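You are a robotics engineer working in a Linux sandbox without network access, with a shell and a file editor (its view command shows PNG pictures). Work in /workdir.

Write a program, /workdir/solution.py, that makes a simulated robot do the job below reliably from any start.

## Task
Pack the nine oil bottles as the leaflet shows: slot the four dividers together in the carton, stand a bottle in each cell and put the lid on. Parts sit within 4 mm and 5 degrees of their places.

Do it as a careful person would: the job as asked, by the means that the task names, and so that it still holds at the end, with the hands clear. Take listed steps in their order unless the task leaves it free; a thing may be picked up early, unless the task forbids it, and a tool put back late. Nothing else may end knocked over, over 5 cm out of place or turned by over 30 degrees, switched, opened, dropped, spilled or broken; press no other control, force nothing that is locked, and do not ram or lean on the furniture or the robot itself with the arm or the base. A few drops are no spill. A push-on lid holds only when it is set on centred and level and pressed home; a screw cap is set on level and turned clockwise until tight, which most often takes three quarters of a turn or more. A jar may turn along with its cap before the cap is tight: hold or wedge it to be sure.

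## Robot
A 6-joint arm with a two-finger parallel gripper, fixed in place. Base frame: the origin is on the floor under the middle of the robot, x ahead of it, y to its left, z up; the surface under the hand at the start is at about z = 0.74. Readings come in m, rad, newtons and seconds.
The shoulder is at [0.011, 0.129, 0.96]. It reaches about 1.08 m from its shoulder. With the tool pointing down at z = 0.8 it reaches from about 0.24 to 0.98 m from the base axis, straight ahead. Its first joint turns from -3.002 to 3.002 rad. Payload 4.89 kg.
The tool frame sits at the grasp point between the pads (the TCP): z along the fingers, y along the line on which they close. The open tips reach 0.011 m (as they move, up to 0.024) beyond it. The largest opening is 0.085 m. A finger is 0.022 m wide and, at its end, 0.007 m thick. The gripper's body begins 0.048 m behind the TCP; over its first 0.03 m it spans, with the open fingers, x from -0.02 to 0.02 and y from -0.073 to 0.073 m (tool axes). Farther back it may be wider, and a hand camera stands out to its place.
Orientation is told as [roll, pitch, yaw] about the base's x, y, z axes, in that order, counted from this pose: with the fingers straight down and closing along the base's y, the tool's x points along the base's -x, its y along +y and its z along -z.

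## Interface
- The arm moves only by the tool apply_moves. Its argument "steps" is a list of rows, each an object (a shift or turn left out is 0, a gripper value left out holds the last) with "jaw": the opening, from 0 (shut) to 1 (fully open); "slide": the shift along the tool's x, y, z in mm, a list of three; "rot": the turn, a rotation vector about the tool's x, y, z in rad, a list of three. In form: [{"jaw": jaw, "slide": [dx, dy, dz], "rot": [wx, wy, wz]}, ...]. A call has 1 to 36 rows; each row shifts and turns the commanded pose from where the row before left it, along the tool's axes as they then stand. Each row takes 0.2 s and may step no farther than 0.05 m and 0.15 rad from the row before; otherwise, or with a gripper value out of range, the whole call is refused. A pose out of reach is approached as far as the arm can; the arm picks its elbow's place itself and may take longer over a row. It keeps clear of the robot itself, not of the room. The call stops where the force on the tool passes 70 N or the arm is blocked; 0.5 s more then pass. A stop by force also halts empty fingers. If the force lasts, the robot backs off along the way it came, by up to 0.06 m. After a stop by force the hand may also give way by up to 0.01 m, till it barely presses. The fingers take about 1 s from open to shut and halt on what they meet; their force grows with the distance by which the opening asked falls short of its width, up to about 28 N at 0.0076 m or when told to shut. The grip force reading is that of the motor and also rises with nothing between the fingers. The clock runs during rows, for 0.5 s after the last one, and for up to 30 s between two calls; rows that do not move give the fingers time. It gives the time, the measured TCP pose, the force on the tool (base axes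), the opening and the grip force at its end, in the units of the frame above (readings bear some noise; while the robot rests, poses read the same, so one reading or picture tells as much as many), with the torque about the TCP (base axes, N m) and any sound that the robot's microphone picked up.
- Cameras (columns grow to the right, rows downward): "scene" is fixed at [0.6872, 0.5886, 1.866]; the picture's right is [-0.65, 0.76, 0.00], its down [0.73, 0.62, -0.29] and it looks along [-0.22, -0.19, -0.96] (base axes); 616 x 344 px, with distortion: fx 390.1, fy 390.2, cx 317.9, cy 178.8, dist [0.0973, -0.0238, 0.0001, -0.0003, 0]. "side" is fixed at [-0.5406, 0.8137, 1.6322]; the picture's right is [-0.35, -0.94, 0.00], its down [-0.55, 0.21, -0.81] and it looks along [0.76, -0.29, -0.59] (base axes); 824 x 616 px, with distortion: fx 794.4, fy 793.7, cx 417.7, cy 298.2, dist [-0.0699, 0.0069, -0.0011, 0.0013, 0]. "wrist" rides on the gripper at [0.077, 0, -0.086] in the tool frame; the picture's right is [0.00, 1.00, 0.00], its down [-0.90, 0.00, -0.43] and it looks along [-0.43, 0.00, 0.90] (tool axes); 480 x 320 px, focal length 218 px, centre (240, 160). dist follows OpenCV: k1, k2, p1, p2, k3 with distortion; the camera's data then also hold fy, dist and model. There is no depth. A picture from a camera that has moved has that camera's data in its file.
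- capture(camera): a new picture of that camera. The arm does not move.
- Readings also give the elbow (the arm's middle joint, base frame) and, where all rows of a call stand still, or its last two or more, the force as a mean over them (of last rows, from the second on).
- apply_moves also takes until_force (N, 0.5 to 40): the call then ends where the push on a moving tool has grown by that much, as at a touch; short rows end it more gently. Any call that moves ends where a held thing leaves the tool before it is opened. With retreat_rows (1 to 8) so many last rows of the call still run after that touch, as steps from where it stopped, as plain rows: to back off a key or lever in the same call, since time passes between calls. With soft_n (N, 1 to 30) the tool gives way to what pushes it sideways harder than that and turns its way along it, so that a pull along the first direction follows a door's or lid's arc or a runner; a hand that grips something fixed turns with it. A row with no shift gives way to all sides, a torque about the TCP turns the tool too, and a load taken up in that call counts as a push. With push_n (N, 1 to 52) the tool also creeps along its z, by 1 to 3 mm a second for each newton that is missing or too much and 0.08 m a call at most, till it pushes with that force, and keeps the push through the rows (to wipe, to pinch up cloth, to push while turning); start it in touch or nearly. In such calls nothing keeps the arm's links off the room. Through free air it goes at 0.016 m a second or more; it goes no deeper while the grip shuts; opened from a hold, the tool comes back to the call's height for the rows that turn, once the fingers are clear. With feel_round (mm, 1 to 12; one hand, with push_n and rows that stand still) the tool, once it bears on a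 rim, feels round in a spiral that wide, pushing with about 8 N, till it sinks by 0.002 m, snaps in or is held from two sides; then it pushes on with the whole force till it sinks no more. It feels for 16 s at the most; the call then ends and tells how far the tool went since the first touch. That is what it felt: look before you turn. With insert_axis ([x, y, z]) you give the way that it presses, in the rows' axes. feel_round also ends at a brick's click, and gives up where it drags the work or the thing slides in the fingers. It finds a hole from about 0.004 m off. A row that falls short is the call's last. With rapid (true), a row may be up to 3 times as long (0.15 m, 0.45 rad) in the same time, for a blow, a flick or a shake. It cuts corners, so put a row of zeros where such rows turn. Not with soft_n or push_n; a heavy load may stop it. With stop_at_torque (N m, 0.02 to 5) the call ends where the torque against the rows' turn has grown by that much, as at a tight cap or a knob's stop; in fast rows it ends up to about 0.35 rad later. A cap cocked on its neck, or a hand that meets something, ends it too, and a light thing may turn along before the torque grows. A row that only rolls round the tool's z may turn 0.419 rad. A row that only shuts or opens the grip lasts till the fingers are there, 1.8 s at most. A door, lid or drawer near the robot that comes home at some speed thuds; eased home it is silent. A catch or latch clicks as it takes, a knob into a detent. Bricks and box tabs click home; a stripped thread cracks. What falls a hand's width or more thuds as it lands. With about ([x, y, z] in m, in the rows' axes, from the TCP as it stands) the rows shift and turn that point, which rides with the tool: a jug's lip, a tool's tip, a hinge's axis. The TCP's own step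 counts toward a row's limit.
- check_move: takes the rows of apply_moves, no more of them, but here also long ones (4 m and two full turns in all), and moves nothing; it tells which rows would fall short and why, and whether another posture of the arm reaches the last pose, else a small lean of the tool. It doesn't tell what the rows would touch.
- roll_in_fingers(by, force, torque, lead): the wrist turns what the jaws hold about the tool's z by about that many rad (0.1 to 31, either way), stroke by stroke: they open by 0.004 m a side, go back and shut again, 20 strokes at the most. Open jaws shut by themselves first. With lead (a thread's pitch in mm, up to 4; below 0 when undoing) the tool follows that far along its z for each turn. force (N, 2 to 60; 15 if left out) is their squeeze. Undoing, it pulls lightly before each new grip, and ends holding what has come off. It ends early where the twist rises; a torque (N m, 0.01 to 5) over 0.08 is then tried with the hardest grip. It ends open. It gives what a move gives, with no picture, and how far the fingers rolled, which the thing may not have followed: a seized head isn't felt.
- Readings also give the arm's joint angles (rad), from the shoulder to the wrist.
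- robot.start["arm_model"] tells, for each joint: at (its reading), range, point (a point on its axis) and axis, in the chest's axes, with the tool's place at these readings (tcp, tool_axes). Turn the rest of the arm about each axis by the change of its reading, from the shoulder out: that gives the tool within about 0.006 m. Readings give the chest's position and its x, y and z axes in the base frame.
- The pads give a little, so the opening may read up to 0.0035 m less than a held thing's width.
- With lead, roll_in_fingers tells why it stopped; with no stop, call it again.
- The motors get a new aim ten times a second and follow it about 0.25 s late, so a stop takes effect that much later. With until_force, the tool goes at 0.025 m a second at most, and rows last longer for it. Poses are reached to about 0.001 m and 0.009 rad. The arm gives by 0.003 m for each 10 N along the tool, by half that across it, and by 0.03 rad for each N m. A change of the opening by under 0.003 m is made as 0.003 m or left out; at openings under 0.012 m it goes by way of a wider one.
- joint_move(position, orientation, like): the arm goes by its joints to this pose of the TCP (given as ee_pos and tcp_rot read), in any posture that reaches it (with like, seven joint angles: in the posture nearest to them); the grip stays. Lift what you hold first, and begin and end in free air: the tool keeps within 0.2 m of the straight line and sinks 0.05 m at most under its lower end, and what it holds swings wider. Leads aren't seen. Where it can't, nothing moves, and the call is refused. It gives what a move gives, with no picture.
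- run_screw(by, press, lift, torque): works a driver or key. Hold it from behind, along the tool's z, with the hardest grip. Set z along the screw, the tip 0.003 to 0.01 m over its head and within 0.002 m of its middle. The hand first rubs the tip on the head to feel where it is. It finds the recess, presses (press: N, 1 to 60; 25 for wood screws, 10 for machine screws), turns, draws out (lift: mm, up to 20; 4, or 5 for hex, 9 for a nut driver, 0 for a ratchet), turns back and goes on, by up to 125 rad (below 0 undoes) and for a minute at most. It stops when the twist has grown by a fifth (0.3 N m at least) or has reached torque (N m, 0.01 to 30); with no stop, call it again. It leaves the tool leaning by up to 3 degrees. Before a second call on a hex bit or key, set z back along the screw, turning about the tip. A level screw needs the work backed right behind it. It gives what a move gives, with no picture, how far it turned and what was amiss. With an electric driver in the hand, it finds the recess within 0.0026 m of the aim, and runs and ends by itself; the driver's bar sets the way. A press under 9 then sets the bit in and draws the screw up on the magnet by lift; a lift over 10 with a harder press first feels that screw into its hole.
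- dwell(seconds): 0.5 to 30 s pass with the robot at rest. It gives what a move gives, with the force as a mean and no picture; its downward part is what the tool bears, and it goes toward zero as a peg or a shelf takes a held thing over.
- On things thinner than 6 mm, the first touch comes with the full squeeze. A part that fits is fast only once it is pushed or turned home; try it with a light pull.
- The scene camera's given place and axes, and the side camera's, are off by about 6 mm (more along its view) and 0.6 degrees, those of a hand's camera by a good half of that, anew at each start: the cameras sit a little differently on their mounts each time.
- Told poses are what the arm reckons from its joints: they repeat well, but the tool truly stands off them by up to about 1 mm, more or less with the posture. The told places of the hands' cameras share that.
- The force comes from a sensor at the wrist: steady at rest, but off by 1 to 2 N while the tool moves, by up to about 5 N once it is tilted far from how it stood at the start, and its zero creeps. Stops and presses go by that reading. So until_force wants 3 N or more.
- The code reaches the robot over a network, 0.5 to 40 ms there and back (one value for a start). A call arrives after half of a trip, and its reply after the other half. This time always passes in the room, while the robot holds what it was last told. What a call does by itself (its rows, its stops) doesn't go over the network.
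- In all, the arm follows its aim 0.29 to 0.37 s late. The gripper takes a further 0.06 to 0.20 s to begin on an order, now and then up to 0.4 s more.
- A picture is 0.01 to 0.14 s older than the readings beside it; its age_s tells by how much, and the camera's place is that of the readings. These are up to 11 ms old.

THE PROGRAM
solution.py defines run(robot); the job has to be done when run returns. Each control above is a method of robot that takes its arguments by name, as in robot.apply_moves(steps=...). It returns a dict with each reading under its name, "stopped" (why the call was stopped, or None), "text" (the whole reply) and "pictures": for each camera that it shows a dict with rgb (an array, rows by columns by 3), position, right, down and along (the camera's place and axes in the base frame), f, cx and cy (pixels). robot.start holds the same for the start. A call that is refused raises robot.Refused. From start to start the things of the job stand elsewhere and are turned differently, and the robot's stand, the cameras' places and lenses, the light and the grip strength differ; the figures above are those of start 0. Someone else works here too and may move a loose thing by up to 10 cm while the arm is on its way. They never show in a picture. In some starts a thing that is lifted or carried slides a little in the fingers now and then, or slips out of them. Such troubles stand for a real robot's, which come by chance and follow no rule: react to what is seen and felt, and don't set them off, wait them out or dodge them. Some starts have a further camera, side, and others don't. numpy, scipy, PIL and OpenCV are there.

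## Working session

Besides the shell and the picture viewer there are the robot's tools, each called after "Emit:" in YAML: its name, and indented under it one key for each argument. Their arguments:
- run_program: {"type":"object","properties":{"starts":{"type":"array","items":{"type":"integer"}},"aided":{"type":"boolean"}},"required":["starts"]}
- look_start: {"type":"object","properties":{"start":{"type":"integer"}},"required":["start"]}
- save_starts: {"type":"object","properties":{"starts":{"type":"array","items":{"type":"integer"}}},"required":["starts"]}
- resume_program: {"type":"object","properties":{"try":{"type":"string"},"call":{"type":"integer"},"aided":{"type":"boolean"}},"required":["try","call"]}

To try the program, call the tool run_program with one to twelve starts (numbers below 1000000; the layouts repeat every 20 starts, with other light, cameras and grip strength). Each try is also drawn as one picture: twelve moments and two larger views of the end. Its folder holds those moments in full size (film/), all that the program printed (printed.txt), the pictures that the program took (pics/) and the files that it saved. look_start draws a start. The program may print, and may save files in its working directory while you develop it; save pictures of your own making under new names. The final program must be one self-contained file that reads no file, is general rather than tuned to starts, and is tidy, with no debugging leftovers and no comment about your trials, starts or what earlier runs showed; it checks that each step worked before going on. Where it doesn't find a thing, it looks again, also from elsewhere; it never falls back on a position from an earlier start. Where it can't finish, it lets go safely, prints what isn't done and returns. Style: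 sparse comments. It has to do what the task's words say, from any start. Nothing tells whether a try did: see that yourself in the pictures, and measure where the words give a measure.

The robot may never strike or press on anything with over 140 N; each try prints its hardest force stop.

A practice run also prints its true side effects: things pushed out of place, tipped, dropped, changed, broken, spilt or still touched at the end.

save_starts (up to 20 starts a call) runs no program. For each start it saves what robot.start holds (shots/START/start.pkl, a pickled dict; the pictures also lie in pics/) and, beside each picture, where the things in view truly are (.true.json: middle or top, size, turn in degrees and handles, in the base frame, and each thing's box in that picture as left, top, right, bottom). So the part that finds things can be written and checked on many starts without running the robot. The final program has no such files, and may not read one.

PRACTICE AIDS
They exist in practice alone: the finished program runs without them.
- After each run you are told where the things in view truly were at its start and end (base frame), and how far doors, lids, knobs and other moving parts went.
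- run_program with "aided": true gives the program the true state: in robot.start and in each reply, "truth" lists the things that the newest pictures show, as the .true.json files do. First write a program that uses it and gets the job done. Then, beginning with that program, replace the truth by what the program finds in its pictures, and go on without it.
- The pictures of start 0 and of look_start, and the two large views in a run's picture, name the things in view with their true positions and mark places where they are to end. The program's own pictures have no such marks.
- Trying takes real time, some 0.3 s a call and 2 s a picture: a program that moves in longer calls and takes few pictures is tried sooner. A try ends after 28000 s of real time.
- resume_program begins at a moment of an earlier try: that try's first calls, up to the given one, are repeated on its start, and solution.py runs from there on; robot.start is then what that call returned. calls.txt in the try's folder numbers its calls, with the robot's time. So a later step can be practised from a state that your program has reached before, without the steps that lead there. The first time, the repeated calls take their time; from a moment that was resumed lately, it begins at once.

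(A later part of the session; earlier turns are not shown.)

```bash
cd /workdir && ls -la . src dev && cat dev/build.sh && wc -l src/*.py
```

```text
.:
total 108
drwxr-xr-x  10 agent agent  4096 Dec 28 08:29 .
drwxr-xr-x  22 root  root   4096 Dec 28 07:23 ..
drwxr-xr-x   2 agent agent  4096 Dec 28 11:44 __pycache__
drwxr-xr-x   3 agent agent  4096 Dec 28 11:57 dev
drwxr-xr-x   2 agent agent  4096 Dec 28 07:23 pics
drwxr-xr-x 113 agent agent  4096 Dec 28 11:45 runs
drwxr-xr-x  22 agent agent  4096 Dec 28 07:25 shots
-rw-r--r--   1 agent agent 67331 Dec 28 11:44 solution.py
drwxr-xr-x   2 agent agent  4096 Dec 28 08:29 src
drwxr-xr-x   3 agent agent  4096 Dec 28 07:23 start0
drwxr-xr-x   2 agent agent  4096 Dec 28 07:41 v

dev:
total 276
drwxr-xr-x  3 agent agent  4096 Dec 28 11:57 .
drwxr-xr-x 10 agent agent  4096 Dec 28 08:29 ..
drwxr-xr-x  2 agent agent  4096 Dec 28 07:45 __pycache__
-rw-r--r--  1 agent agent   834 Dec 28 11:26 acc.py
-rw-r--r--  1 agent agent  4642 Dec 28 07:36 ba.py
-rw-r--r--  1 agent agent  2481 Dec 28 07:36 ba2.py
-rwxr-xr-x  1 agent agent   167 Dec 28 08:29 build.sh
-rw-r--r--  1 agent agent  1737 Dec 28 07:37 col.py
-rw-r--r--  1 agent agent  4526 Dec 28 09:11 e1.py
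-rw-r--r--  1 agent agent  1509 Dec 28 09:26 e2.py
-rw-r--r--  1 agent agent  3249 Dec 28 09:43 e3.py
-rw-r--r--  1 agent agent  1522 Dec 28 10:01 e4.py
-rw-r--r--  1 agent agent  2012 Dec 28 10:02 e5.py
-rw-r--r--  1 agent agent  7309 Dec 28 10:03 e6.py
-rw-r--r--  1 agent agent   387 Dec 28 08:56 ed.py
-rw-r--r--  1 agent agent  1461 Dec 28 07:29 k1.py
-rw-r--r--  1 agent agent   961 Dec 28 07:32 k2.py
-rw-r--r--  1 agent agent  1029 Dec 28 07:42 k3.py
-rw-r--r--  1 agent agent   610 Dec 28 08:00 k4.py
-rw-r--r--  1 agent agent  1420 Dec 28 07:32 kin.py
-rw-r--r--  1 agent agent  1686 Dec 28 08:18 l1.py
-rw-r--r--  1 agent agent   501 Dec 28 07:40 lib.py
-rw-r--r--  1 agent agent  1084 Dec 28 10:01 logs.py
-rw-r--r--  1 agent agent   671 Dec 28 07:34 mont.py
-rw-r--r--  1 agent agent  1093 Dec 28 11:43 mover.py
-rw-r--r--  1 agent agent  1177 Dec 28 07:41 plan.py
-rwxr-xr-x  1 agent agent   961 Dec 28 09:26 rep.sh
-rwxr-xr-x  1 agent agent   750 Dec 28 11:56 rep2.sh
-rw-r--r--  1 agent agent   504 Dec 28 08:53 show.py
-rw-r--r--  1 agent agent   992 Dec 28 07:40 t1.py
-rw-r--r--  1 agent agent  1518 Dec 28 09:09 t10.py
-rw-r--r--  1 agent agent   856 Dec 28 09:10 t11.py
-rw-r--r--  1 agent agent   930 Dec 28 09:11 t12.py
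-rw-r--r--  1 agent agent  1184 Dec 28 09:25 t13.py
-rw-r--r--  1 agent agent  1320 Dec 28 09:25 t14.py
-rw-r--r--  1 agent agent   606 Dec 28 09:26 t15.py
-rw-r--r--  1 agent agent   838 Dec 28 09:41 t16.py
-rw-r--r--  1 agent agent  1054 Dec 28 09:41 t17.py
-rw-r--r--  1 agent agent  2085 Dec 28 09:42 t18.py
-rw-r--r--  1 agent agent  1207 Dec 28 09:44 t19.py
-rw-r--r--  1 agent agent   944 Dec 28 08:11 t2.py
-rw-r--r--  1 agent agent   612 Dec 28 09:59 t20.py
-rw-r--r--  1 agent agent  1995 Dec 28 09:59 t21.py
-rw-r--r--  1 agent agent   977 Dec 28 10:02 t22.py
-rw-r--r--  1 agent agent  1386 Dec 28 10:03 t23.py
-rw-r--r--  1 agent agent   413 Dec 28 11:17 t24.py
-rw-r--r--  1 agent agent  1953 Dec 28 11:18 t25.py
-rw-r--r--  1 agent agent   729 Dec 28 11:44 t26.py
-rw-r--r--  1 agent agent  2024 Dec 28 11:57 t27.py
-rw-r--r--  1 agent agent  1178 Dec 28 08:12 t3.py
-rw-r--r--  1 agent agent   762 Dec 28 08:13 t4.py
-rw-r--r--  1 agent agent  1534 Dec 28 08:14 t5.py
-rw-r--r--  1 agent agent  1602 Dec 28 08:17 t6.py
-rw-r--r--  1 agent agent  1474 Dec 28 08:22 t7.py
-rw-r--r--  1 agent agent  1087 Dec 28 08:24 t8.py
-rw-r--r--  1 agent agent  1193 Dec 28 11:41 t9.py
-rw-r--r--  1 agent agent  4460 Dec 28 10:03 tail.py
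-rw-r--r--  1 agent agent   890 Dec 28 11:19 tail_drop.py
-rw-r--r--  1 agent agent  2286 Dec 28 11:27 tail_topple.py
-rw-r--r--  1 agent agent  3038 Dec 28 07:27 x1.py
-rw-r--r--  1 agent agent  2881 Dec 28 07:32 x2.py
-rw-r--r--  1 agent agent 10478 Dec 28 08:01 x3.py
-rw-r--r--  1 agent agent  2029 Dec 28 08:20 x4.py

src:
total 84
drwxr-xr-x  2 agent agent  4096 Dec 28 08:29 .
drwxr-xr-x 10 agent agent  4096 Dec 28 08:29 ..
-rw-r--r--  1 agent agent  2823 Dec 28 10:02 10_base.py
-rw-r--r--  1 agent agent  7890 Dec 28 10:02 20_view.py
-rw-r--r--  1 agent agent  7799 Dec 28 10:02 30_fit.py
-rw-r--r--  1 agent agent  8719 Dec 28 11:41 40_arm.py
-rw-r--r--  1 agent agent  5855 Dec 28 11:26 50_parts.py
-rw-r--r--  1 agent agent  5165 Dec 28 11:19 60_eyes.py
-rw-r--r--  1 agent agent  5231 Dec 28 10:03 65_scene.py
-rw-r--r--  1 agent agent 19389 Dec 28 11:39 70_job.py
#!/bin/bash
cd /workdir; cat src/*.py > solution.py; if [ "$1" = dev ]; then cat dev/tail.py >> solution.py; fi; python -m py_compile solution.py && wc -l solution.py
  108 src/10_base.py
  174 src/20_view.py
  177 src/30_fit.py
  189 src/40_arm.py
  131 src/50_parts.py
   98 src/60_eyes.py
  113 src/65_scene.py
  408 src/70_job.py
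 1398 total
```

```bash
cd /workdir && cat src/10_base.py src/20_view.py src/30_fit.py
```

```text
"""Packs nine oil bottles: dividers into the carton, a bottle into each cell, lid on.

Poses are 4 x 4 matrices in the base frame, lengths in metres. A part's frame has its
origin in the middle of its underside, x along its length and z up.
"""
from collections import Counter, namedtuple
from contextlib import suppress
from copy import copy
from dataclasses import dataclass
from functools import cache, cached_property, partial
from itertools import product

import cv2
import numpy as np
from scipy.linalg import eigh
from scipy.spatial.transform import Rotation

inv, norm = np.linalg.inv, np.linalg.norm
X, Y, Z = np.eye(3)

TABLE = 0.74
CARTON = np.array([0.091, 0.084, 0.072])  # half length, half width, height
WALL, FLOOR, PITCH = 0.003, 0.004, 0.055
PAD_FACE, PAD_TOP = 0.081, 0.066
LONG = np.array([0.087, 0.0015, 0.064])
CROSS = np.array([0.080, 0.0015, 0.064])
STAND_FLOOR, STAND_PITCH = 0.006, 0.034
LID = np.array([0.096, 0.089, 0.070])
HANDLE = np.array([0.051, 0.0068, 0.099])
HANDLE_UNDERSIDE = 0.089
BODY_RADIUS, CAP_RADIUS = 0.023, 0.0135
BODY_TOP, CAP_FOOT, BOTTLE_TOP = 0.054, 0.089, 0.108
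SHOULDER_PROFILE = [(0.023, 0.045), (0.023, 0.0545), (0.0205, 0.062), (0.0155, 0.07)]
CAP_PROFILE = [(0.0135, 0.089), (0.0135, 0.107), (0.0128, 0.108)]


class Failed(Exception):
    """A step did not work."""


# ---------------------------------------------------------------- geometry

def move(v):
    T = np.eye(4)
    T[:3, 3] = v
    return T


def turn(v):
    T = np.eye(4)
    T[:3, :3] = cv2.Rodrigues(np.array(v, float))[0]
    return T


def nudge(x):
    return move(x[:3]) @ turn(x[3:6])


def rotvec(T):
    return Rotation.from_matrix(T[:3, :3]).as_rotvec()


def apply(T, points):
    return np.asarray(points) @ T[:3, :3].T + T[:3, 3]


def unit(v):
    return v / np.maximum(norm(v, axis=-1, keepdims=True), 1e-12)


def wrap(angle, period=2 * np.pi):
    return (angle + period / 2) % period - period / 2


def heading(T):
    return np.arctan2(T[1, 0], T[0, 0])


def standing(xy, z, yaw=0.0):
    return move([xy[0], xy[1], z]) @ turn(Z * yaw)


def apart(A, B):
    """Level distance between two poses."""
    return norm(A[:2, 3] - B[:2, 3])


def lean(T):
    return np.arccos(np.clip(T[2, 2], -1, 1))


def corners(size, foot=0.0):
    return np.array(list(product((-size[0], size[0]), (-size[1], size[1]), (foot, size[2]))))


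def ring(radius, z, count=16):
    a = np.linspace(0, 2 * np.pi, count, endpoint=False)
    return np.c_[radius * np.cos(a), radius * np.sin(a), np.full(count, z)]


def ramp(value, low, high):
    return np.clip((value - low) / (high - low), 0, 1)


DOWN = turn(Y * np.pi)
LAID = move([BOTTLE_TOP / 2, 0, BODY_RADIUS]) @ turn(-Y * np.pi / 2)  # a bottle in the frame of a fallen one
MOUNT = move([0.0768, 0, -0.0865]) @ turn([-0.3488, -0.3488, 1.5424])


# ---------------------------------------------------------------- pictures

class View:
    """A picture with its camera."""

    def __init__(self, picture):
        self.raw = picture["rgb"].astype(np.float32)
        axes = np.array([picture[k] for k in ("right", "down", "along")]).T
        self.pose = move(picture["position"])
        self.pose[:3, :3] = Rotation.from_matrix(axes).as_matrix()
        self.focal = np.array([picture["f"], picture.get("fy", picture["f"])])
        self.centre = np.array([picture["cx"], picture["cy"]]) - 0.5
        self.dist = picture.get("dist")
        self.free = np.zeros(self.raw.shape[:2], np.float32)
        self.free[2:-2, 2:-2] = 1

    def pixels(self, local):
        """Pixels of points given in the camera's frame."""
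        xy = np.clip(local[..., :2] / np.maximum(local[..., 2:], 1e-3), -1.6, 1.6)
        if self.dist is not None:
            r2 = (xy * xy).sum(-1, keepdims=True)
            xy = xy * (1 + self.dist[0] * r2 + self.dist[1] * r2 * r2)
        return xy * self.focal + self.centre

    def project(self, points):
        return self.pixels(apply(inv(self.pose), points))

    def shifted(self, mount):
        other = copy(self)
        other.pose, other.rgb = self.pose @ mount, self.rgb
        return other

    def without(self, bodies):
        """This view less the outlines of some convex bodies, each given as points."""
        other = self.shifted(np.eye(4))
        other.free = self.free.copy()
        for points in bodies:
            hull = cv2.convexHull(np.round(self.project(points)).astype(np.int32))
            cv2.fillConvexPoly(other.free, hull, 0)
            cv2.polylines(other.free, [hull], True, 0, 3)
        return other

    def sees(self, points):
        return sample(self.free, self.project(points)[None])[0] > 0.99

    @cached_property
    def rgb(self):
        """The picture with colour and brightness balanced on the teal table."""
        r, g, b = np.moveaxis(cv2.blur(self.raw, (5, 5)) + 1, 2, 0)
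        teal = (r < 0.83 * g) & (b < 1.25 * g) & (b > 0.75 * g) & (g > 45)
        if teal.mean() < 0.04:
            return self.raw
        level = np.median(g[teal])
        cast = np.array([np.median((r / g)[teal]) / 0.67, 1, np.median((b / g)[teal]) / 1.02])
        return self.raw * (np.clip(100 / level, 0.7, 1.5) / cast**0.8).astype(np.float32)

    @cached_property
    def classes(self):
        r, g, b = np.moveaxis(np.log(cv2.GaussianBlur(self.rgb, (0, 0), 0.6) + 4), 2, 0)
        warm, blue = r - g, b - g
        lit = ramp(g, 3.0, 3.5)
        red = ramp(warm, 0.42, 0.6)
        yellow = ramp(blue, -0.55, -0.75) * ramp(g, 3.7, 4.1) * (1 - red)
        brown = ramp(warm, 0.04, 0.13) * (1 - red) * (1 - yellow) * lit
        pink = brown * ramp(blue + 0.5 * warm, -0.12, 0.0) * ramp(warm, 0.12, 0.2)
        return {
            "table": ramp(warm, -0.12, -0.25),
            "card": brown * ramp(blue, -0.1, -0.2),
            "carton": brown,
            "pink": pink,
            "yellow": yellow,
            "red": red,
            "pale": ramp(np.abs(warm - 0.02), 0.17, 0.1) * ramp(blue, -0.24, -0.16) * ramp(g, 3.7, 4.1),
            "white": ramp(np.abs(warm), 0.17, 0.1) * ramp(blue, -0.24, -0.14) * ramp(g, 4.4, 4.7),
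            "ridge": ramp(cv2.morphologyEx(r, cv2.MORPH_TOPHAT, np.ones((9, 9))), 0.1, 0.5) * lit,
        }


def sample(image, uv, method=cv2.INTER_LINEAR):
    return cv2.remap(image, uv.astype(np.float32), None, method)


# ---------------------------------------------------------------- finding parts by their colours

# A pattern is a list of level patches (colour, height, x, y, half length, half width, weight).

def both_ends(colour, z, x, y, half_x, half_y, weight):
    return [(colour, z, s * x, s * y, half_x, half_y, weight / 2) for s in (1, -1)]


def surround(colour, z, size, weight, gap=0.007, half=0.005):
    return (both_ends(colour, z, size[0] + gap, 0, half, size[1], weight / 2)
            + both_ends(colour, z, 0, size[1] + gap, size[0], half, weight / 2))


def box_pattern(colour, size):
    pattern = []
    for z in (0, size[2]):
        pattern += surround(colour, z, size, 0.5, gap=-0.005, half=0.004)
        pattern += surround(colour, z, size, -0.3)
    return pattern


LID_PATTERN = (box_pattern("card", LID)
               + both_ends("card", LID[2], 0, 0.055, 0.08, 0.025, 0.4)
               + [("white", HANDLE[2], 0, 0, 0.047, 0.004, 0.6)])

CARTON_PATTERN = (box_pattern("carton", CARTON)
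                  + both_ends("pink", PAD_TOP, 0.0835, 0, 0.003, 0.07, 0.7)
                  + [("table", CARTON[2], 0, 0, 0.08, 0.07, -0.6),
                     ("white", CARTON[2], 0, 0, 0.08, 0.07, -0.6)])

BOTTLE_PATTERN = [("yellow", BOTTLE_TOP, 0, 0, 0.01, 0.01, 0.5),
                  ("yellow", CAP_FOOT, 0, 0, 0.01, 0.01, 0.5),
                  ("table", BODY_TOP, 0, 0, 0.015, 0.015, -0.5),
                  ("white", BODY_TOP, 0, 0, 0.015, 0.015, -0.5)]

FALLEN_PATTERN = [("yellow", 0.028, -0.0445, 0, 0.007, 0.009, 0.5),
                  ("red", 0.032, -0.012, 0, 0.008, 0.01, 0.3),
                  ("table", 0.03, 0.027, 0, 0.024, 0.02, -0.8),
                  ("table", 0.023, 0.02, 0.033, 0.03, 0.003, 0.1),
                  ("table", 0.023, 0.02, -0.033, 0.03, 0.003, 0.1)]


def stand_pattern(sizes):
    """The top edges of dividers that stand side by side, the first one at the origin."""
    patches = []
    for slot, size in enumerate(sizes):
        y, z, length = slot * STAND_PITCH, STAND_FLOOR + size[2], size[0]
        patches += [("ridge", z, 0, y, length, 0, 0.8),
                    ("card" if size is LONG else "pale", z, 0, y, length, 0.002, 0.3)]
        for s in (1, -1):
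            patches += [("ridge", z, 0, y + s * 0.006, length, 0, -0.4),
                        ("ridge", z, s * (length - 0.006), y, 0.005, 0, 0.1),
                        ("ridge", z, s * (length + 0.007), y, 0.005, 0, -0.1)]
    return [(*patch[:6], patch[6] / len(sizes)) for patch in patches]


def search(view, pattern, table, centre, reach, cell, yaws, count=1, spacing=0.04):
    """The best places of a pattern within reach of centre, as (score, xy, yaw)."""
    size = max(np.hypot(abs(p[2]) + p[4], abs(p[3]) + p[5]) for p in pattern)
    inner = int(reach / cell)
    outer = inner + int(size / cell) + 2
    steps = np.arange(-outer, outer + 1) * cell
    grid = np.stack(np.meshgrid(steps, steps), -1) + centre
    planes = {}
    for colour, z in {p[:2] for p in pattern}:
        uv = view.project(np.dstack([grid, np.full(grid.shape[:2], table + z)]))
        planes[colour, z] = sample(((view.classes[colour] - 0.2) * view.free).astype(np.float32), uv) + 0.2

    core = slice(outer - inner, outer + inner + 1)
    offsets = grid[core, core] - centre
    penalty = 10 * (norm(offsets, axis=2) > reach)
    found = []
    for yaw in yaws:
        M = cv2.getRotationMatrix2D((outer, outer), np.degrees(yaw), 1)
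        turned = {key: cv2.warpAffine(plane, M, plane.shape) for key, plane in planes.items()}
        means = cache(lambda key, *half: cv2.blur(turned[key], [2 * int(h / cell) + 1 for h in half]))
        score = -penalty.astype(np.float32)
        for colour, z, x, y, half_x, half_y, weight in pattern:
            mean = means((colour, z), half_x, half_y)
            i, j = round(y / cell), round(x / cell)
            score += weight * mean[core.start + i:core.stop + i, core.start + j:core.stop + j]
        for _ in range(count):
            _, best, _, (j, i) = cv2.minMaxLoc(score)
            found.append((best, centre + turn(Z * yaw)[:2, :2] @ offsets[i, j], yaw))
            cv2.circle(score, (j, i), int(spacing / cell), -10, -1)
    kept = []
    for hit in sorted(found, key=lambda h: -h[0]):
        if len(kept) < count and all(norm(hit[1] - k[1]) > spacing for k in kept):
            kept.append(hit)
    return kept



# ---------------------------------------------------------------- measuring parts by their edges

# A model gives, for the eye's place in the part's frame, rows of (point, tangent, outward, colour):
# the colour signal falls as one crosses the edge outward.

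RED, GREEN, BLUE = np.eye(3)
WARM, YELLOW = RED - GREEN, GREEN - BLUE


def edge(a, b, outward, colour, count):
    s = (np.arange(count)[:, None] + 0.5) / count
    way = np.subtract(b, a)
    return np.c_[a + s * way, np.tile(np.r_[way, outward, colour], (count, 1))]


def side(axis, sign, size, z, colour, count, extent=0.9, facing=1):
    """One side of a level rectangle; axis is the one that it is square to."""
    middle = np.eye(3)[axis] * sign * size[axis] + Z * z
    half = np.eye(3)[1 - axis] * size[1 - axis] * extent
    return edge(middle - half, middle + half, np.eye(3)[axis] * sign * facing, colour, count)


SIDES = list(product((0, 1), (1, -1)))


def carton_edges(eye):
    rows = []
    for axis, sign in SIDES:
        beyond = sign * eye[axis] - CARTON[axis]
        rows.append(side(axis, sign, CARTON, CARTON[2], RED, 28))
        if axis == 1 or beyond < -0.04:
            rows.append(side(axis, sign, CARTON - WALL, CARTON[2], RED, 24, 0.85, -1))
        if axis == 0:
            rows.append(side(axis, sign, (PAD_FACE, 0.07), PAD_TOP, RED, 14, facing=-1))
        if beyond > 0.025:
            rows.append(side(axis, sign, CARTON, 0, WARM, 12))
    return np.vstack(rows)


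def lid_edges(eye):
    rows = []
    for axis, sign in SIDES:
        beyond = sign * eye[axis] - LID[axis]
        rows.append(side(axis, sign, LID, LID[2], RED if beyond > 0.003 else WARM, 28))
        if beyond > 0.02:
            rows.append(side(axis, sign, LID, 0, WARM, 14))
        facing = sign * eye[axis] > HANDLE[axis]
        if axis == 1:
            rows.append(side(axis, sign, HANDLE, HANDLE_UNDERSIDE if facing else HANDLE[2], BLUE, 10, 0.7))
        elif not facing:
            rows.append(side(axis, sign, HANDLE, HANDLE[2], BLUE, 3, 0.5))
    return np.vstack(rows)


def divider_edges(size, eye):
    colour = RED + WARM / 2
    rows = [side(0, sign, size, size[2], colour, 4, 0.4) for sign in (1, -1)]
    for sign, (x, half, count) in product((1, -1), ((-0.056, 0.022, 10), (0, 0.02, 8), (0.056, 0.022, 14))):
        grazing = 0 < sign * eye[1] - size[1] < 0.01
        middle = np.array([x, sign * size[1], 0 if grazing else size[2]])
        rows.append(edge(middle - X * half, middle + X * half, sign * Y, colour, count))
    return np.vstack(rows)


def outline(points, eye, colour, count, behind=None):
    """The outline of a convex body, less what another convex body hides of it."""
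    middle = points.mean(0)
    along = unit(middle - eye)
    across = np.linalg.svd(along[None])[2][1:]

    def flat(p):
        return (1000 * ((p - eye) @ across.T) / ((p - eye) @ along)[:, None]).astype(np.float32)

    hull = points[cv2.convexHull(flat(points), returnPoints=False)[:, 0]]
    hull = np.vstack([hull, hull[:1]])
    length = np.r_[0, np.cumsum(norm(np.diff(flat(hull), axis=0), axis=1))]
    at = (np.arange(count) + 0.5) / count * length[-1]
    spots = np.column_stack([np.interp(at, length, c) for c in hull.T])
    tangents = np.diff(hull, axis=0)[np.searchsorted(length, at) - 1]
    rows = np.c_[spots, tangents, spots - middle, np.tile(colour, (count, 1))]
    if behind is None:
        return rows
    cover = cv2.convexHull(flat(behind))
    return rows[[cv2.pointPolygonTest(cover, tuple(map(float, p)), True) < -8 for p in flat(spots)]]


SHOULDER = np.vstack([ring(r, z, 48) for r, z in SHOULDER_PROFILE])
CAP = np.vstack([ring(r, z, 48) for r, z in CAP_PROFILE])


def cap_edges(eye):
    return outline(CAP, eye, YELLOW, 40)


def bottle_edges(eye):
    return np.vstack([cap_edges(eye), outline(SHOULDER, eye, WARM - GREEN, 40, behind=CAP)])


def fallen_edges(eye):
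    body, neck = np.r_[ring(BODY_RADIUS, 0.001, 48), SHOULDER], np.r_[ring(CAP_RADIUS, 0.066), CAP]
    return np.vstack([outline(apply(LAID, CAP), eye, YELLOW, 30),
                      outline(apply(LAID, body), eye, WARM, 60, behind=apply(LAID, neck))])


def find_edges(view, model, pose, window):
    """Looks up to so many pixels across each model edge.

    Returns the model points in view, their normals in the picture, the edge pixels
    and which of those are clear edges.
    """
    T = inv(view.pose) @ pose
    rows = model(inv(T)[:3, 3])
    rows = rows[view.sees(apply(pose, rows[:, :3]))]
    point, tangent, outward, colour = np.split(rows, 4, axis=1)
    if not len(rows):
        return point, point[:, :2], point[:, :2], np.zeros(0, bool)
    uv = view.pixels(apply(T, point))
    along = unit(view.pixels(apply(T, point + 1e-4 * unit(tangent))) - uv)
    normal = along[:, ::-1] * (1, -1)
    normal *= np.sign(((view.pixels(apply(T, point + 1e-4 * unit(outward))) - uv) * normal).sum(1))[:, None]

    steps = np.arange(-window - 1, window + 1.01, 0.25)
    across = uv[:, None] + steps[:, None] * normal[:, None]
    profile = sum(sample(view.rgb, across + s * along[:, None], cv2.INTER_CUBIC) for s in (-1, 0, 1)) / 3
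    signal = (profile * colour[:, None]).sum(2)
    fall, steps = signal[:, :-6] - signal[:, 6:], steps[3:-3]
    peak = (fall[:, 1:-1] >= fall[:, :-2]) & (fall[:, 1:-1] > fall[:, 2:])
    merit = peak * np.clip(fall[:, 1:-1], 0, None)**0.5 * (1 - 0.4 * (steps[1:-1] / window)**2)
    i, k = np.arange(len(uv)), merit.argmax(1) + 1
    before, best, after = fall[i, k - 1], fall[i, k], fall[i, k + 1]
    offset = steps[k] + 0.125 * np.clip((before - after) / np.minimum(before - 2 * best + after, -1e-6), -2, 2)
    return point, normal, uv + offset[:, None] * normal, peak[i, k - 1] & (best > 5)


Fit = namedtuple("Fit", "pose support mount")


def fit(views, model, guess, spread, windows=(5, 3, 1.5), pivot=(0, 0, 0), mount_spread=(0,) * 6):
    """Fits a part's pose to the edges in some views, and with mount_spread the camera's mount too.

    spread tells how far the part may be shifted and turned about the pivot. The support is the
    share of edge points that agree, for the way of moving the part where that share is least.
    """
    sigma = np.r_[spread, mount_spread]
    free = np.flatnonzero(sigma)
    sigma, x = sigma[free], np.zeros(12)

    def posed(x):
        return guess @ move(pivot) @ nudge(x[:6]) @ inv(move(pivot)), nudge(x[6:])

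    def misses(x, found):
        pose, mount = posed(x)
        return np.concatenate([((v.pixels(apply(inv(v.pose @ mount) @ pose, point)) - uv) * normal).sum(1)
                               for v, (point, normal, uv, _) in zip(views, found)])

    for window in windows:
        pose, mount = posed(x)
        found = [find_edges(v.shifted(mount), model, pose, window) for v in views]
        clear = np.concatenate([f[3] for f in found])
        if clear.sum() < 12:
            return Fit(guess, 0.0, np.eye(4))
        miss, start = misses(x, found), x[free]
        slope = np.column_stack([misses(x + 1e-5 * np.eye(12)[i], found) - miss for i in free]) / 1e-5
        for scale in np.geomspace(1.5 * window, window / 2, 6):
            left = miss + slope @ (x[free] - start)
            weighted = slope.T * clear / (1 + (left / scale)**2)**2 / (0.5 * window)**2
            x[free] -= np.linalg.solve(weighted @ slope + np.diag(sigma**-2.0),
                                       weighted @ left + x[free] / sigma**2)

    agree = clear & (np.abs(misses(x, found)) < 0.8)
    loose = slope[:, (free < 6) & (sigma >= np.where(free < 3, 0.003, 0.03))]
    everything = loose.T @ loose + 1e-3 * np.eye(loose.shape[1])
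    support = eigh(loose[agree].T @ loose[agree], everything, eigvals_only=True)[0]
    pose, mount = posed(x)
    return Fit(pose, min(support, agree.mean()), mount)
```

```bash
cd /workdir && cat src/40_arm.py src/50_parts.py src/60_eyes.py
```

```text
# ---------------------------------------------------------------- the arm

def line(A, B, step, swing=0.1):
    """Poses along the straight way from A to B."""
    shift, rotation = B[:3, 3] - A[:3, 3], rotvec(inv(A) @ B)
    count = int(np.ceil(max(norm(shift) / step, norm(rotation) / swing, 1)))
    return [move(shift * s) @ A @ turn(rotation * s) for s in np.arange(1, count + 1) / count]


def raised(T, height):
    return move(Z * height) @ T


def backed(T, distance):
    return T @ move(-Z * distance)


def slanted(tilt, roll=0.0):
    """The tool pointing down, tipped so that its camera rises, then rolled about x."""
    return turn(X * roll) @ turn(Y * tilt) @ DOWN


def spin_and_tilt(T):
    """Splits a tool's orientation into a turn about the vertical and a level rotation vector."""
    x, y, z, w = Rotation.from_matrix((T @ DOWN)[:3, :3]).as_quat()
    spin = 2 * np.arctan2(z, w)
    return spin, rotvec(turn(-Z * spin) @ T @ DOWN)


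def fingertip(opening):
    """How far the fingers reach beyond the TCP."""
    return np.sqrt(0.0575**2 - (opening / 2 - 0.005)**2) - 0.033


def hand_boxes(opening):
    """The hand as boxes (low corner, high corner) in the tool's frame."""
    half, tip = opening / 2, fingertip(opening)
    boxes = [((-0.02, -0.073, -0.078), (0.02, 0.073, -0.048)),
             ((-0.04, -0.045, -0.19), (0.04, 0.045, -0.078)),
             ((-0.06, -0.06, -0.3), (0.06, 0.06, -0.19)),
             ((0.04, -0.02, -0.115), (0.1, 0.02, -0.078))]
    for s in (1, -1):
        boxes += [((-0.011, s * half, tip - 0.04), (0.011, s * (half + 0.008), tip)),
                  ((-0.011, s * half, tip - 0.04), (0.011, s * (half + 0.013), tip - 0.014)),
                  ((-0.0135, s * half, -0.05), (0.0135, s * (half + 0.031), tip - 0.043)),
                  ((-0.02, s * half, -0.05), (0.02, s * (half + 0.014), tip - 0.048))]
    return boxes


@cache
def hand_points(opening):
    return np.array([point for low, high in hand_boxes(opening) for point in product(
        *[np.linspace(a, b, min(int(abs(b - a) / 0.012) + 2, 7)) for a, b in zip(low, high)])])


def clearance(points, solids):
    """Least distance to upright prisms (pose, (half length, half width, height), corner radius)."""
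    least = np.inf
    for pose, size, radius in solids:
        local = apply(inv(pose), points)
        out = np.abs(local[:, :2]) - size[:2]
        side = norm(np.maximum(out, 0), axis=1) + np.minimum(out.max(1), 0) - radius
        out = np.c_[side, local[:, 2] - size[2]]
        least = min(least, (norm(np.maximum(out, 0), axis=1) + np.minimum(out.max(1), 0)).min())
    return least


EMPTY_HEIGHT = 0.18  # of the TCP over the table, when the empty hand travels
CARRY_HEIGHT = 0.138  # of the underside of a carried part


class Arm:
    UPPER, FORE, SIDE, WRIST, TOOL, GIRTH = 0.425, 0.392, 0.134, 0.1, 0.242, 0.065
    SPAN = 0.085

    def __init__(self, robot):
        self.robot = robot
        self.base = np.add(robot.start["chest position"], robot.start["arm_model"]["point"][0])
        self.read(robot.start)
        self.aim, self.gain = self.pose, 0.5
        self.safe_height = TABLE + EMPTY_HEIGHT

    def read(self, reply):
        self.pose = move(reply["ee_pos"])
        self.pose[:3, :3] = Rotation.from_euler("xyz", reply["tcp_rot"]).as_matrix() @ DOWN[:3, :3]
        self.opening = reply["grip_width"]
        self.force = np.array(reply["contact_force"])

    def polar(self, T):
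        x, y = T[:2, 3] - self.base[:2]
        return np.hypot(x, y), np.arctan2(y, x)

    def outward(self, T):
        """The yaw at which the hand's camera faces away from the base."""
        return self.polar(T)[1] + np.pi

    def links(self, T):
        """The first joint angle, the axes of the wrist's two links, and the forearm's end as seen from the base."""
        wrist = T[:3, 3] - self.TOOL * T[:3, 2] - self.base
        first = np.arctan2(wrist[1], wrist[0]) - np.arcsin(min(1, self.SIDE / norm(wrist[:2])))
        across = np.array([-np.sin(first), np.cos(first), 0])
        link = unit(np.cross(T[:3, 2], across))
        return first, across, link, wrist - self.WRIST * link - self.SIDE * across

    def joints(self, T):
        """The first, elbow and last two joint angles for a pose; the elbow is 0 out of reach."""
        first, across, link, end = self.links(T)
        bend = (end @ end - self.UPPER**2 - self.FORE**2) / (2 * self.UPPER * self.FORE)
        return (first, np.arccos(np.clip(bend, -1, 1)), np.arccos(T[:3, 2] @ across),
                np.arctan2(T[:3, 1] @ link, -T[:3, 0] @ link))

    def room(self, T, opening, solids, table):
        """How far the hand and the wrist stay from some solids and from the table."""
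        _, across, _, end = self.links(T)
        wrist = self.base + end + np.outer((0, 0.5, 1), self.SIDE * across)
        hand = apply(T, hand_points(opening))
        return min(clearance(hand, [solid for solid in solids if apart(solid[0], T) < 0.3]), hand[:, 2].min() - table,
                   clearance(wrist, solids) - self.GIRTH, wrist[0, 2] - table - self.GIRTH)

    def reaches(self, T, bend=0.2):
        _, elbow, wrist, last = self.joints(T)
        return bend < elbow < 2.6 and 0.4 < wrist < 2.74 and abs(last) < 3.02

    def drawn_in(self, T):
        """The pose, brought toward the base until the arm is no longer stretched."""
        inward = move(np.r_[unit(self.base[:2] - T[:2, 3]), 0] * 0.002)
        while self.joints(T)[1] < 0.15 and self.polar(T)[0] > 0.5:
            T = inward @ T
        return T

    def follow(self, poses, opening=None, **options):
        """Runs through the poses, a row each. Returns why it stopped short, if it did."""
        grip = {} if opening is None else {"jaw": float(opening / self.SPAN)}
        for first in range(0, len(poses), 36):
            way = [self.aim] + poses[first:first + 36]
            steps = [inv(A) @ B for A, B in zip(way, way[1:])]
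            reply = self.robot.apply_moves(
                steps=[{"slide": (1000 * S[:3, 3]).tolist(), "rot": rotvec(S).tolist(), **grip}
                       for S in steps], **options)
            self.read(reply)
            self.aim = way[-1]
            if reply["stopped"]:
                self.aim, self.gain = self.pose, 0.5
                return reply["stopped"]
        if norm(self.force) < 4:
            # The commanded pose is never told, so the estimate of it is drawn toward the readings.
            error = inv(self.aim) @ self.pose
            self.aim = self.aim @ nudge(self.gain * np.r_[error[:3, 3], rotvec(error)])
            self.gain = max(self.gain / (1 + self.gain), 0.15)
        return None

    def go(self, T, step=0.02, **options):
        return self.follow(line(self.aim, T, step), **options)

    def grip(self, opening):
        self.follow([self.aim], opening)
        self.follow([self.aim] * 2)

    def arc(self, A, B):
        """Poses from A to B round the base, turning the way that the last joint allows."""
        (spin, tilt), (end_spin, end_tilt) = spin_and_tilt(A), spin_and_tilt(B)
        start, end = self.joints(A), self.joints(B)
        allowed = (end[0] - start[0]) - (end[3] - start[3])
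        first = np.r_[self.polar(A), A[2, 3], spin, tilt]
        last = np.r_[self.polar(B), B[2, 3], spin + allowed + wrap(end_spin - spin - allowed), end_tilt]
        change = np.abs(last - first)
        count = int(max(norm(A[:3, 3] - B[:3, 3]) / 0.03, (change[3] + norm(change[4:])) / 0.12)) + 1
        bow = min(0.25 * change[1] + 0.02 * change[3], 0.1) * ramp(max(first[0], last[0]), 0.5, 0.7)
        poses = []
        for s in (1 - np.cos(np.linspace(0, np.pi, count + 2)[1:])) / 2:
            radius, angle, z, spin, *tilt = first + s * (last - first)
            radius -= 4 * bow * s * (1 - s)
            xy = self.base[:2] + radius * np.array([np.cos(angle), np.sin(angle)])
            poses.append(standing(xy, z, spin) @ turn(tilt) @ DOWN)
        return poses

    def travel(self, goal, opening=None):
        """Goes to a goal in free air; unless it is close by, at a height that clears everything."""
        if norm(goal[:3, 3] - self.aim[:3, 3]) < 0.01 and norm(rotvec(inv(self.aim) @ goal)) < 0.12:
            way = [self.aim, goal]
        else:
            up, over = (self.drawn_in(raised(T, max(self.safe_height - T[2, 3], 0))) for T in (self.aim, goal))
            way = [self.aim, up] + [self.drawn_in(T) for T in self.arc(up, over)] + [goal]
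        poses = [T for A, B in zip(way, way[1:]) if not np.allclose(A, B) for T in line(A, B, 0.04, 0.14)]
        stop = self.follow(poses or [goal], opening)
        if stop:
            raise Failed(f"the arm stopped on its way: {stop}")


# ---------------------------------------------------------------- the parts

@dataclass(eq=False)
class Kind:
    name: str
    size: np.ndarray
    edges: object  # edge model
    solids: list  # for clearance, in the part's frame
    pattern: list = ()  # colour pattern
    period: float = np.pi  # the turn after which it looks the same; 0 if it is round
    grasps: list = ()  # (cost, tool pose in the part's frame)
    opening: float = 0.026
    widths: tuple = (0, 0)  # what the jaws may read when they hold it
    lift: float = 0.125  # how far straight up it must be able to go
    entry: list = ()  # (pose relative to its seat, length of the rows that lead there)
    push: float = 5.0  # N, at which it has met something

    @property
    def round(self):
        return not self.period


@dataclass(eq=False)
class Part:
    kind: Kind
    pose: np.ndarray


def prism(size, at=(0, 0, 0), radius=0.0):
    return move(at), np.array(size), radius


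def straight_entry(*stages):
    return [(move(Z * z), step) for z, step in stages]


def divider_entry(size):
    """One low corner goes in first and finds the wall; then the divider is levelled and lowered."""
    rim, corner = CARTON[2] - FLOOR, X * size[0]
    stages = [(-0.003, 0.008, 0.07, 0.005), (-0.003, -0.007, 0.07, 0.002), (0.002, -0.007, 0.07, 0.002),
              (0.002, -0.008, 0, 0.0015), (0, -0.012, 0, 0.002)]
    return ([(move(corner + (x, 0, rim + z)) @ turn(Y * tilt) @ move(-corner), step) for x, z, tilt, step in stages]
            + straight_entry((0.04, 0.004), (0.026, 0.002), (0.008, 0.004), (-0.012, 0.002)))


def divider_kind(name, size):
    grasps = [(abs(tilt - 0.15) + 80 * back, move(Z * (size[2] - 0.008 + back)) @ slanted(tilt))
              for tilt in np.radians(range(-15, 45, 5)) for back in (0, 0.004, 0.008, 0.012)]
    return Kind(name, size, partial(divider_edges, size), [prism(size)], grasps=grasps, opening=0.02,
                widths=(0.0012, 0.005), lift=0.09, entry=divider_entry(size), push=15)


def setback(grasp, height, opening):
    """How far a grasp must be drawn back for the hand to stay above a height."""
    return (height - apply(grasp, hand_points(opening))[:, 2].min()) / -grasp[2, 2]


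def fallen_grasps(opening):
    """Grips of the body from above; the more they lean along it, the easier it is to stand up."""
    grasps = []
    for tilt, roll, flip in product(np.radians(range(45, 140, 5)), (0, 0.35, -0.35), (0, np.pi)):
        G = LAID @ standing((0, 0), 0.04, roll) @ slanted(tilt) @ turn(Z * flip)
        back = max(setback(G, 0.002, opening), 0.006)
        if back < 0.017:
            grasps.append((abs(tilt - 1.05) + 3 * abs(roll), backed(G, back)))
    return grasps


def handle_grasps(opening):
    """Square grips of the bar and, for a lid that is out of their reach, grips across its corners."""
    grasps = []
    for tilt, roll in product(np.radians(range(0, 45, 5)), np.radians((0, 22, -22, 30, -30, 37, -37, 44, -44))):
        G = move(Z * (HANDLE[2] + HANDLE_UNDERSIDE) / 2) @ slanted(tilt, roll)
        back = setback(G, LID[2] + 0.0025, opening)
        grasps.append((2 + 100 * back if roll else abs(tilt - 0.3), backed(G, back)))
    return grasps


CARTON_KIND = Kind(
    "carton", CARTON, carton_edges,
    [prism((0.005, CARTON[1], CARTON[2]), (s * (CARTON[0] - 0.005), 0, 0)) for s in (1, -1)]
    + [prism((CARTON[0], WALL / 2, CARTON[2]), (0, s * (CARTON[1] - WALL / 2), 0)) for s in (1, -1)],
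    CARTON_PATTERN, widths=(0.0012, 0.013), lift=0.06)
LONG_KIND = divider_kind("long divider", LONG)
CROSS_KIND = divider_kind("cross divider", CROSS)
BOTTLE_KIND = Kind(
    "bottle", np.array([BODY_RADIUS, BODY_RADIUS, BOTTLE_TOP]), bottle_edges,
    [prism((0, 0, 0.066), radius=BODY_RADIUS), prism((0, 0, BOTTLE_TOP), radius=CAP_RADIUS)],
    BOTTLE_PATTERN, period=0,
    grasps=[(abs(tilt - 0.33), backed(move(Z * 0.099) @ slanted(tilt), 0.006))
            for tilt in np.radians(range(0, 55, 5))],
    opening=0.043, widths=(0.023, 0.03),
    entry=straight_entry((0.076, 0.005), (0.058, 0.0025), (0.008, 0.005), (-0.012, 0.002)))
FALLEN_KIND = Kind(
    "fallen bottle", np.array([BOTTLE_TOP / 2, BODY_RADIUS, 2 * BODY_RADIUS]), fallen_edges,
    [prism((BOTTLE_TOP / 2, BODY_RADIUS, 2 * BODY_RADIUS))], FALLEN_PATTERN, period=2 * np.pi,
    grasps=fallen_grasps(0.064), opening=0.064, widths=(0.04, 0.05), lift=0.1)
LID_KIND = Kind(
    "lid", LID, lid_edges, [prism(LID), prism(HANDLE)], LID_PATTERN, grasps=handle_grasps(0.026),
    widths=(0.008, 0.02),
    entry=straight_entry((0.072, 0.005), (0.008, 0.003), (-0.012, 0.002)), push=8)
DIVIDER_KINDS = (LONG_KIND, CROSS_KIND)

# A step is a part with its pose in the carton's frame.
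DIVIDER_STEPS = ([Part(LONG_KIND, standing((0, s * PITCH / 2), FLOOR)) for s in (1, -1)]
                 + [Part(CROSS_KIND, standing((s * PITCH / 2, 0), FLOOR, np.pi / 2)) for s in (1, -1)])
BOTTLE_STEPS = [Part(BOTTLE_KIND, standing(xy, FLOOR)) for xy in product((-PITCH, 0, PITCH), repeat=2)]
LID_STEP = Part(LID_KIND, move(Z * (FLOOR + BOTTLE_TOP + WALL + 0.001 - LID[2])))


def solids_of(parts):
    return [(part.pose @ T, size, radius) for part in parts for T, size, radius in part.kind.solids]


def bodies_of(parts):
    """Convex point sets that cover some parts in a picture."""
    bodies = []
    for part in parts:
        if part.kind.round:
            bodies += [apply(part.pose, CAP), apply(part.pose, np.r_[SHOULDER, ring(BODY_RADIUS, 0.02)])]
        else:
            bodies += [apply(pose, corners(size)) for pose, size, _ in solids_of([part])]
    return bodies


def turned_like(pose, like, kind):
    """Of the poses that look the same, the one that is turned most like another."""
    spin = heading(inv(pose) @ like)
    return pose @ turn(Z * (spin if kind.round else spin - wrap(spin, kind.period)))


# ---------------------------------------------------------------- looking

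# How far a part may be shifted and turned from where it is thought to be.
UNCALIBRATED = (0.01, 0.01, 0.006, 0, 0, 0.1)
ON_TABLE = (0.01, 0.01, 0.0006, 0, 0, 0.1)
BETWEEN_FINGERS = (0.002, 0.005, 0.0006, 0, 0, 0.02)
SLIDING = (0.0007, 0.0007, 0.01, 0, 0, 0)
TIPPING = (0.003, 0.003, 0.01, 0.06, 0.06)
SURE, FAIR, LIKELY = 0.55, 0.45, 0.3  # support asked of a fit; the most of a new sighting


class Eyes:
    def __init__(self, robot, arm):
        self.robot, self.arm = robot, arm
        self.mount, self.table, self.spread = MOUNT, TABLE, UNCALIBRATED

    def snap(self):
        """A picture of the hand's camera at rest, less the fingers."""
        self.arm.follow([self.arm.aim])
        view = View(self.robot.capture(camera="wrist")["pictures"]["wrist"])
        tool = view.pose @ inv(MOUNT)
        tool[:3, 3] = self.arm.pose[:3, 3]
        view.pose = tool @ self.mount
        view.free[-15:] = 0
        fingers = [list(product(*zip(*box))) for box in hand_boxes(self.arm.opening)[4:]]
        return view.without([apply(tool, points) for points in fingers])

    def tool(self, view):
        return view.pose @ inv(self.mount)

    def look_at(self, xy, distance, spin=0.2, slope=0.0):
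        """Goes where the hand's camera sees a place clear of the fingers, and takes a picture."""
        target = standing(xy, self.table + 0.06)
        ahead = distance * unit(np.array([0, -0.2, 1]))
        for slope in np.arange(slope, 0.9, 0.05):
            T = turn(Z * self.arm.polar(target)[1]) @ turn(-Y * slope) @ turn(Z * (np.pi + spin)) @ slanted(0.25)
            T = move(target[:3, 3] - apply(T @ MOUNT, ahead)) @ T
            T = raised(T, max(self.arm.safe_height - T[2, 3], 0))
            if self.arm.reaches(T, 0.3):
                break
        self.arm.travel(self.arm.drawn_in(T))
        return self.snap()

    def confirm(self, view, kind, pose, need=LIKELY, edges=None, spread=None):
        """The exact pose of a standing part that is about where it is thought to be, or None."""
        pose = standing(pose[:2, 3], pose[2, 3], heading(pose))
        spread = np.multiply(spread or self.spread, (1, 1, 1, 1, 1, not kind.round))
        fits = [fit([view], edges or kind.edges, pose, spread, windows) for windows in ((3, 1.5), (9, 5, 3, 1.5))]
        best = max(fits, key=lambda f: f.support)
        return best.pose if best.support >= need else None

    def candidates(self, view, kind, centre, reach, count):
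        cell, yaws = (0.002, [0]) if kind.round else (0.003, np.arange(0, kind.period, 0.09))
        hits = search(view, kind.pattern, self.table, centre, reach, cell, yaws, count, 0.025)
        return [standing(xy, self.table, yaw) for score, xy, yaw in hits if score > 0.35]

    def recognise(self, view, kind, centre, reach):
        """Poses of all parts of a kind within reach of a place."""
        poses = []
        for guess in self.candidates(view, kind, centre, reach, 2 if kind is LID_KIND else 12):
            pose = self.confirm(view, kind, guess, SURE)
            if pose is not None and all(apart(pose, other) > 0.02 for other in poses):
                poses.append(pose)
        return poses

    def stand(self, view, kinds, centre, reach):
        """How well some dividers show in their stand, and those dividers."""
        pattern = stand_pattern([kind.size for kind in kinds])
        (score, xy, yaw), = search(view, pattern, self.table, centre, reach, 0.002, np.arange(0, 2 * np.pi, 0.035))
        first = standing(xy, self.table + STAND_FLOOR, yaw)
        return score, [Part(kind, first @ move(Y * slot * STAND_PITCH)) for slot, kind in enumerate(kinds)]

    def calibrate(self, views, carton):
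        """Finds the camera's true place on the hand from views of the carton; returns the carton."""
        result = fit(views, carton_edges, carton, ON_TABLE, (24, 16, 12, 9, 6, 4, 3, 2, 1.5),
                     mount_spread=(0.005,) * 3 + (0.008,) * 3)
        if result.support < 0.65:
            return None
        self.mount, self.table, self.spread = self.mount @ result.mount, result.pose[2, 3], ON_TABLE
        return result.pose

    def in_hand(self, view, kind, gripped):
        """The pose of a held part in the tool's frame, where it may have slid or tipped; or None."""
        tool = self.tool(view)
        guesses = [tool @ gripped @ move(-Z * slid) for slid in np.arange(0, 0.03, 0.005)]

        def best(spread, windows):
            return max((fit([view], kind.edges, guess, spread, windows, inv(gripped)[:3, 3]) for guess in guesses),
                       key=lambda result: result.support - 8 * abs(result.pose[2, 3] - guesses[0][2, 3]))

        slid = best(SLIDING, (6, 3, 1.5))
        tipped = best(TIPPING + (0,), (6, 3, 1.5)) if kind.round else best(TIPPING + (0.01,), (16, 10, 6, 3, 1.5))
        rolled = not kind.round and tipped.support >= FAIR and lean(inv(slid.pose) @ tipped.pose) > 0.03
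        if slid.support >= FAIR and not rolled:
            return inv(tool) @ slid.pose
        return inv(tool) @ tipped.pose if tipped.support >= LIKELY else None
```

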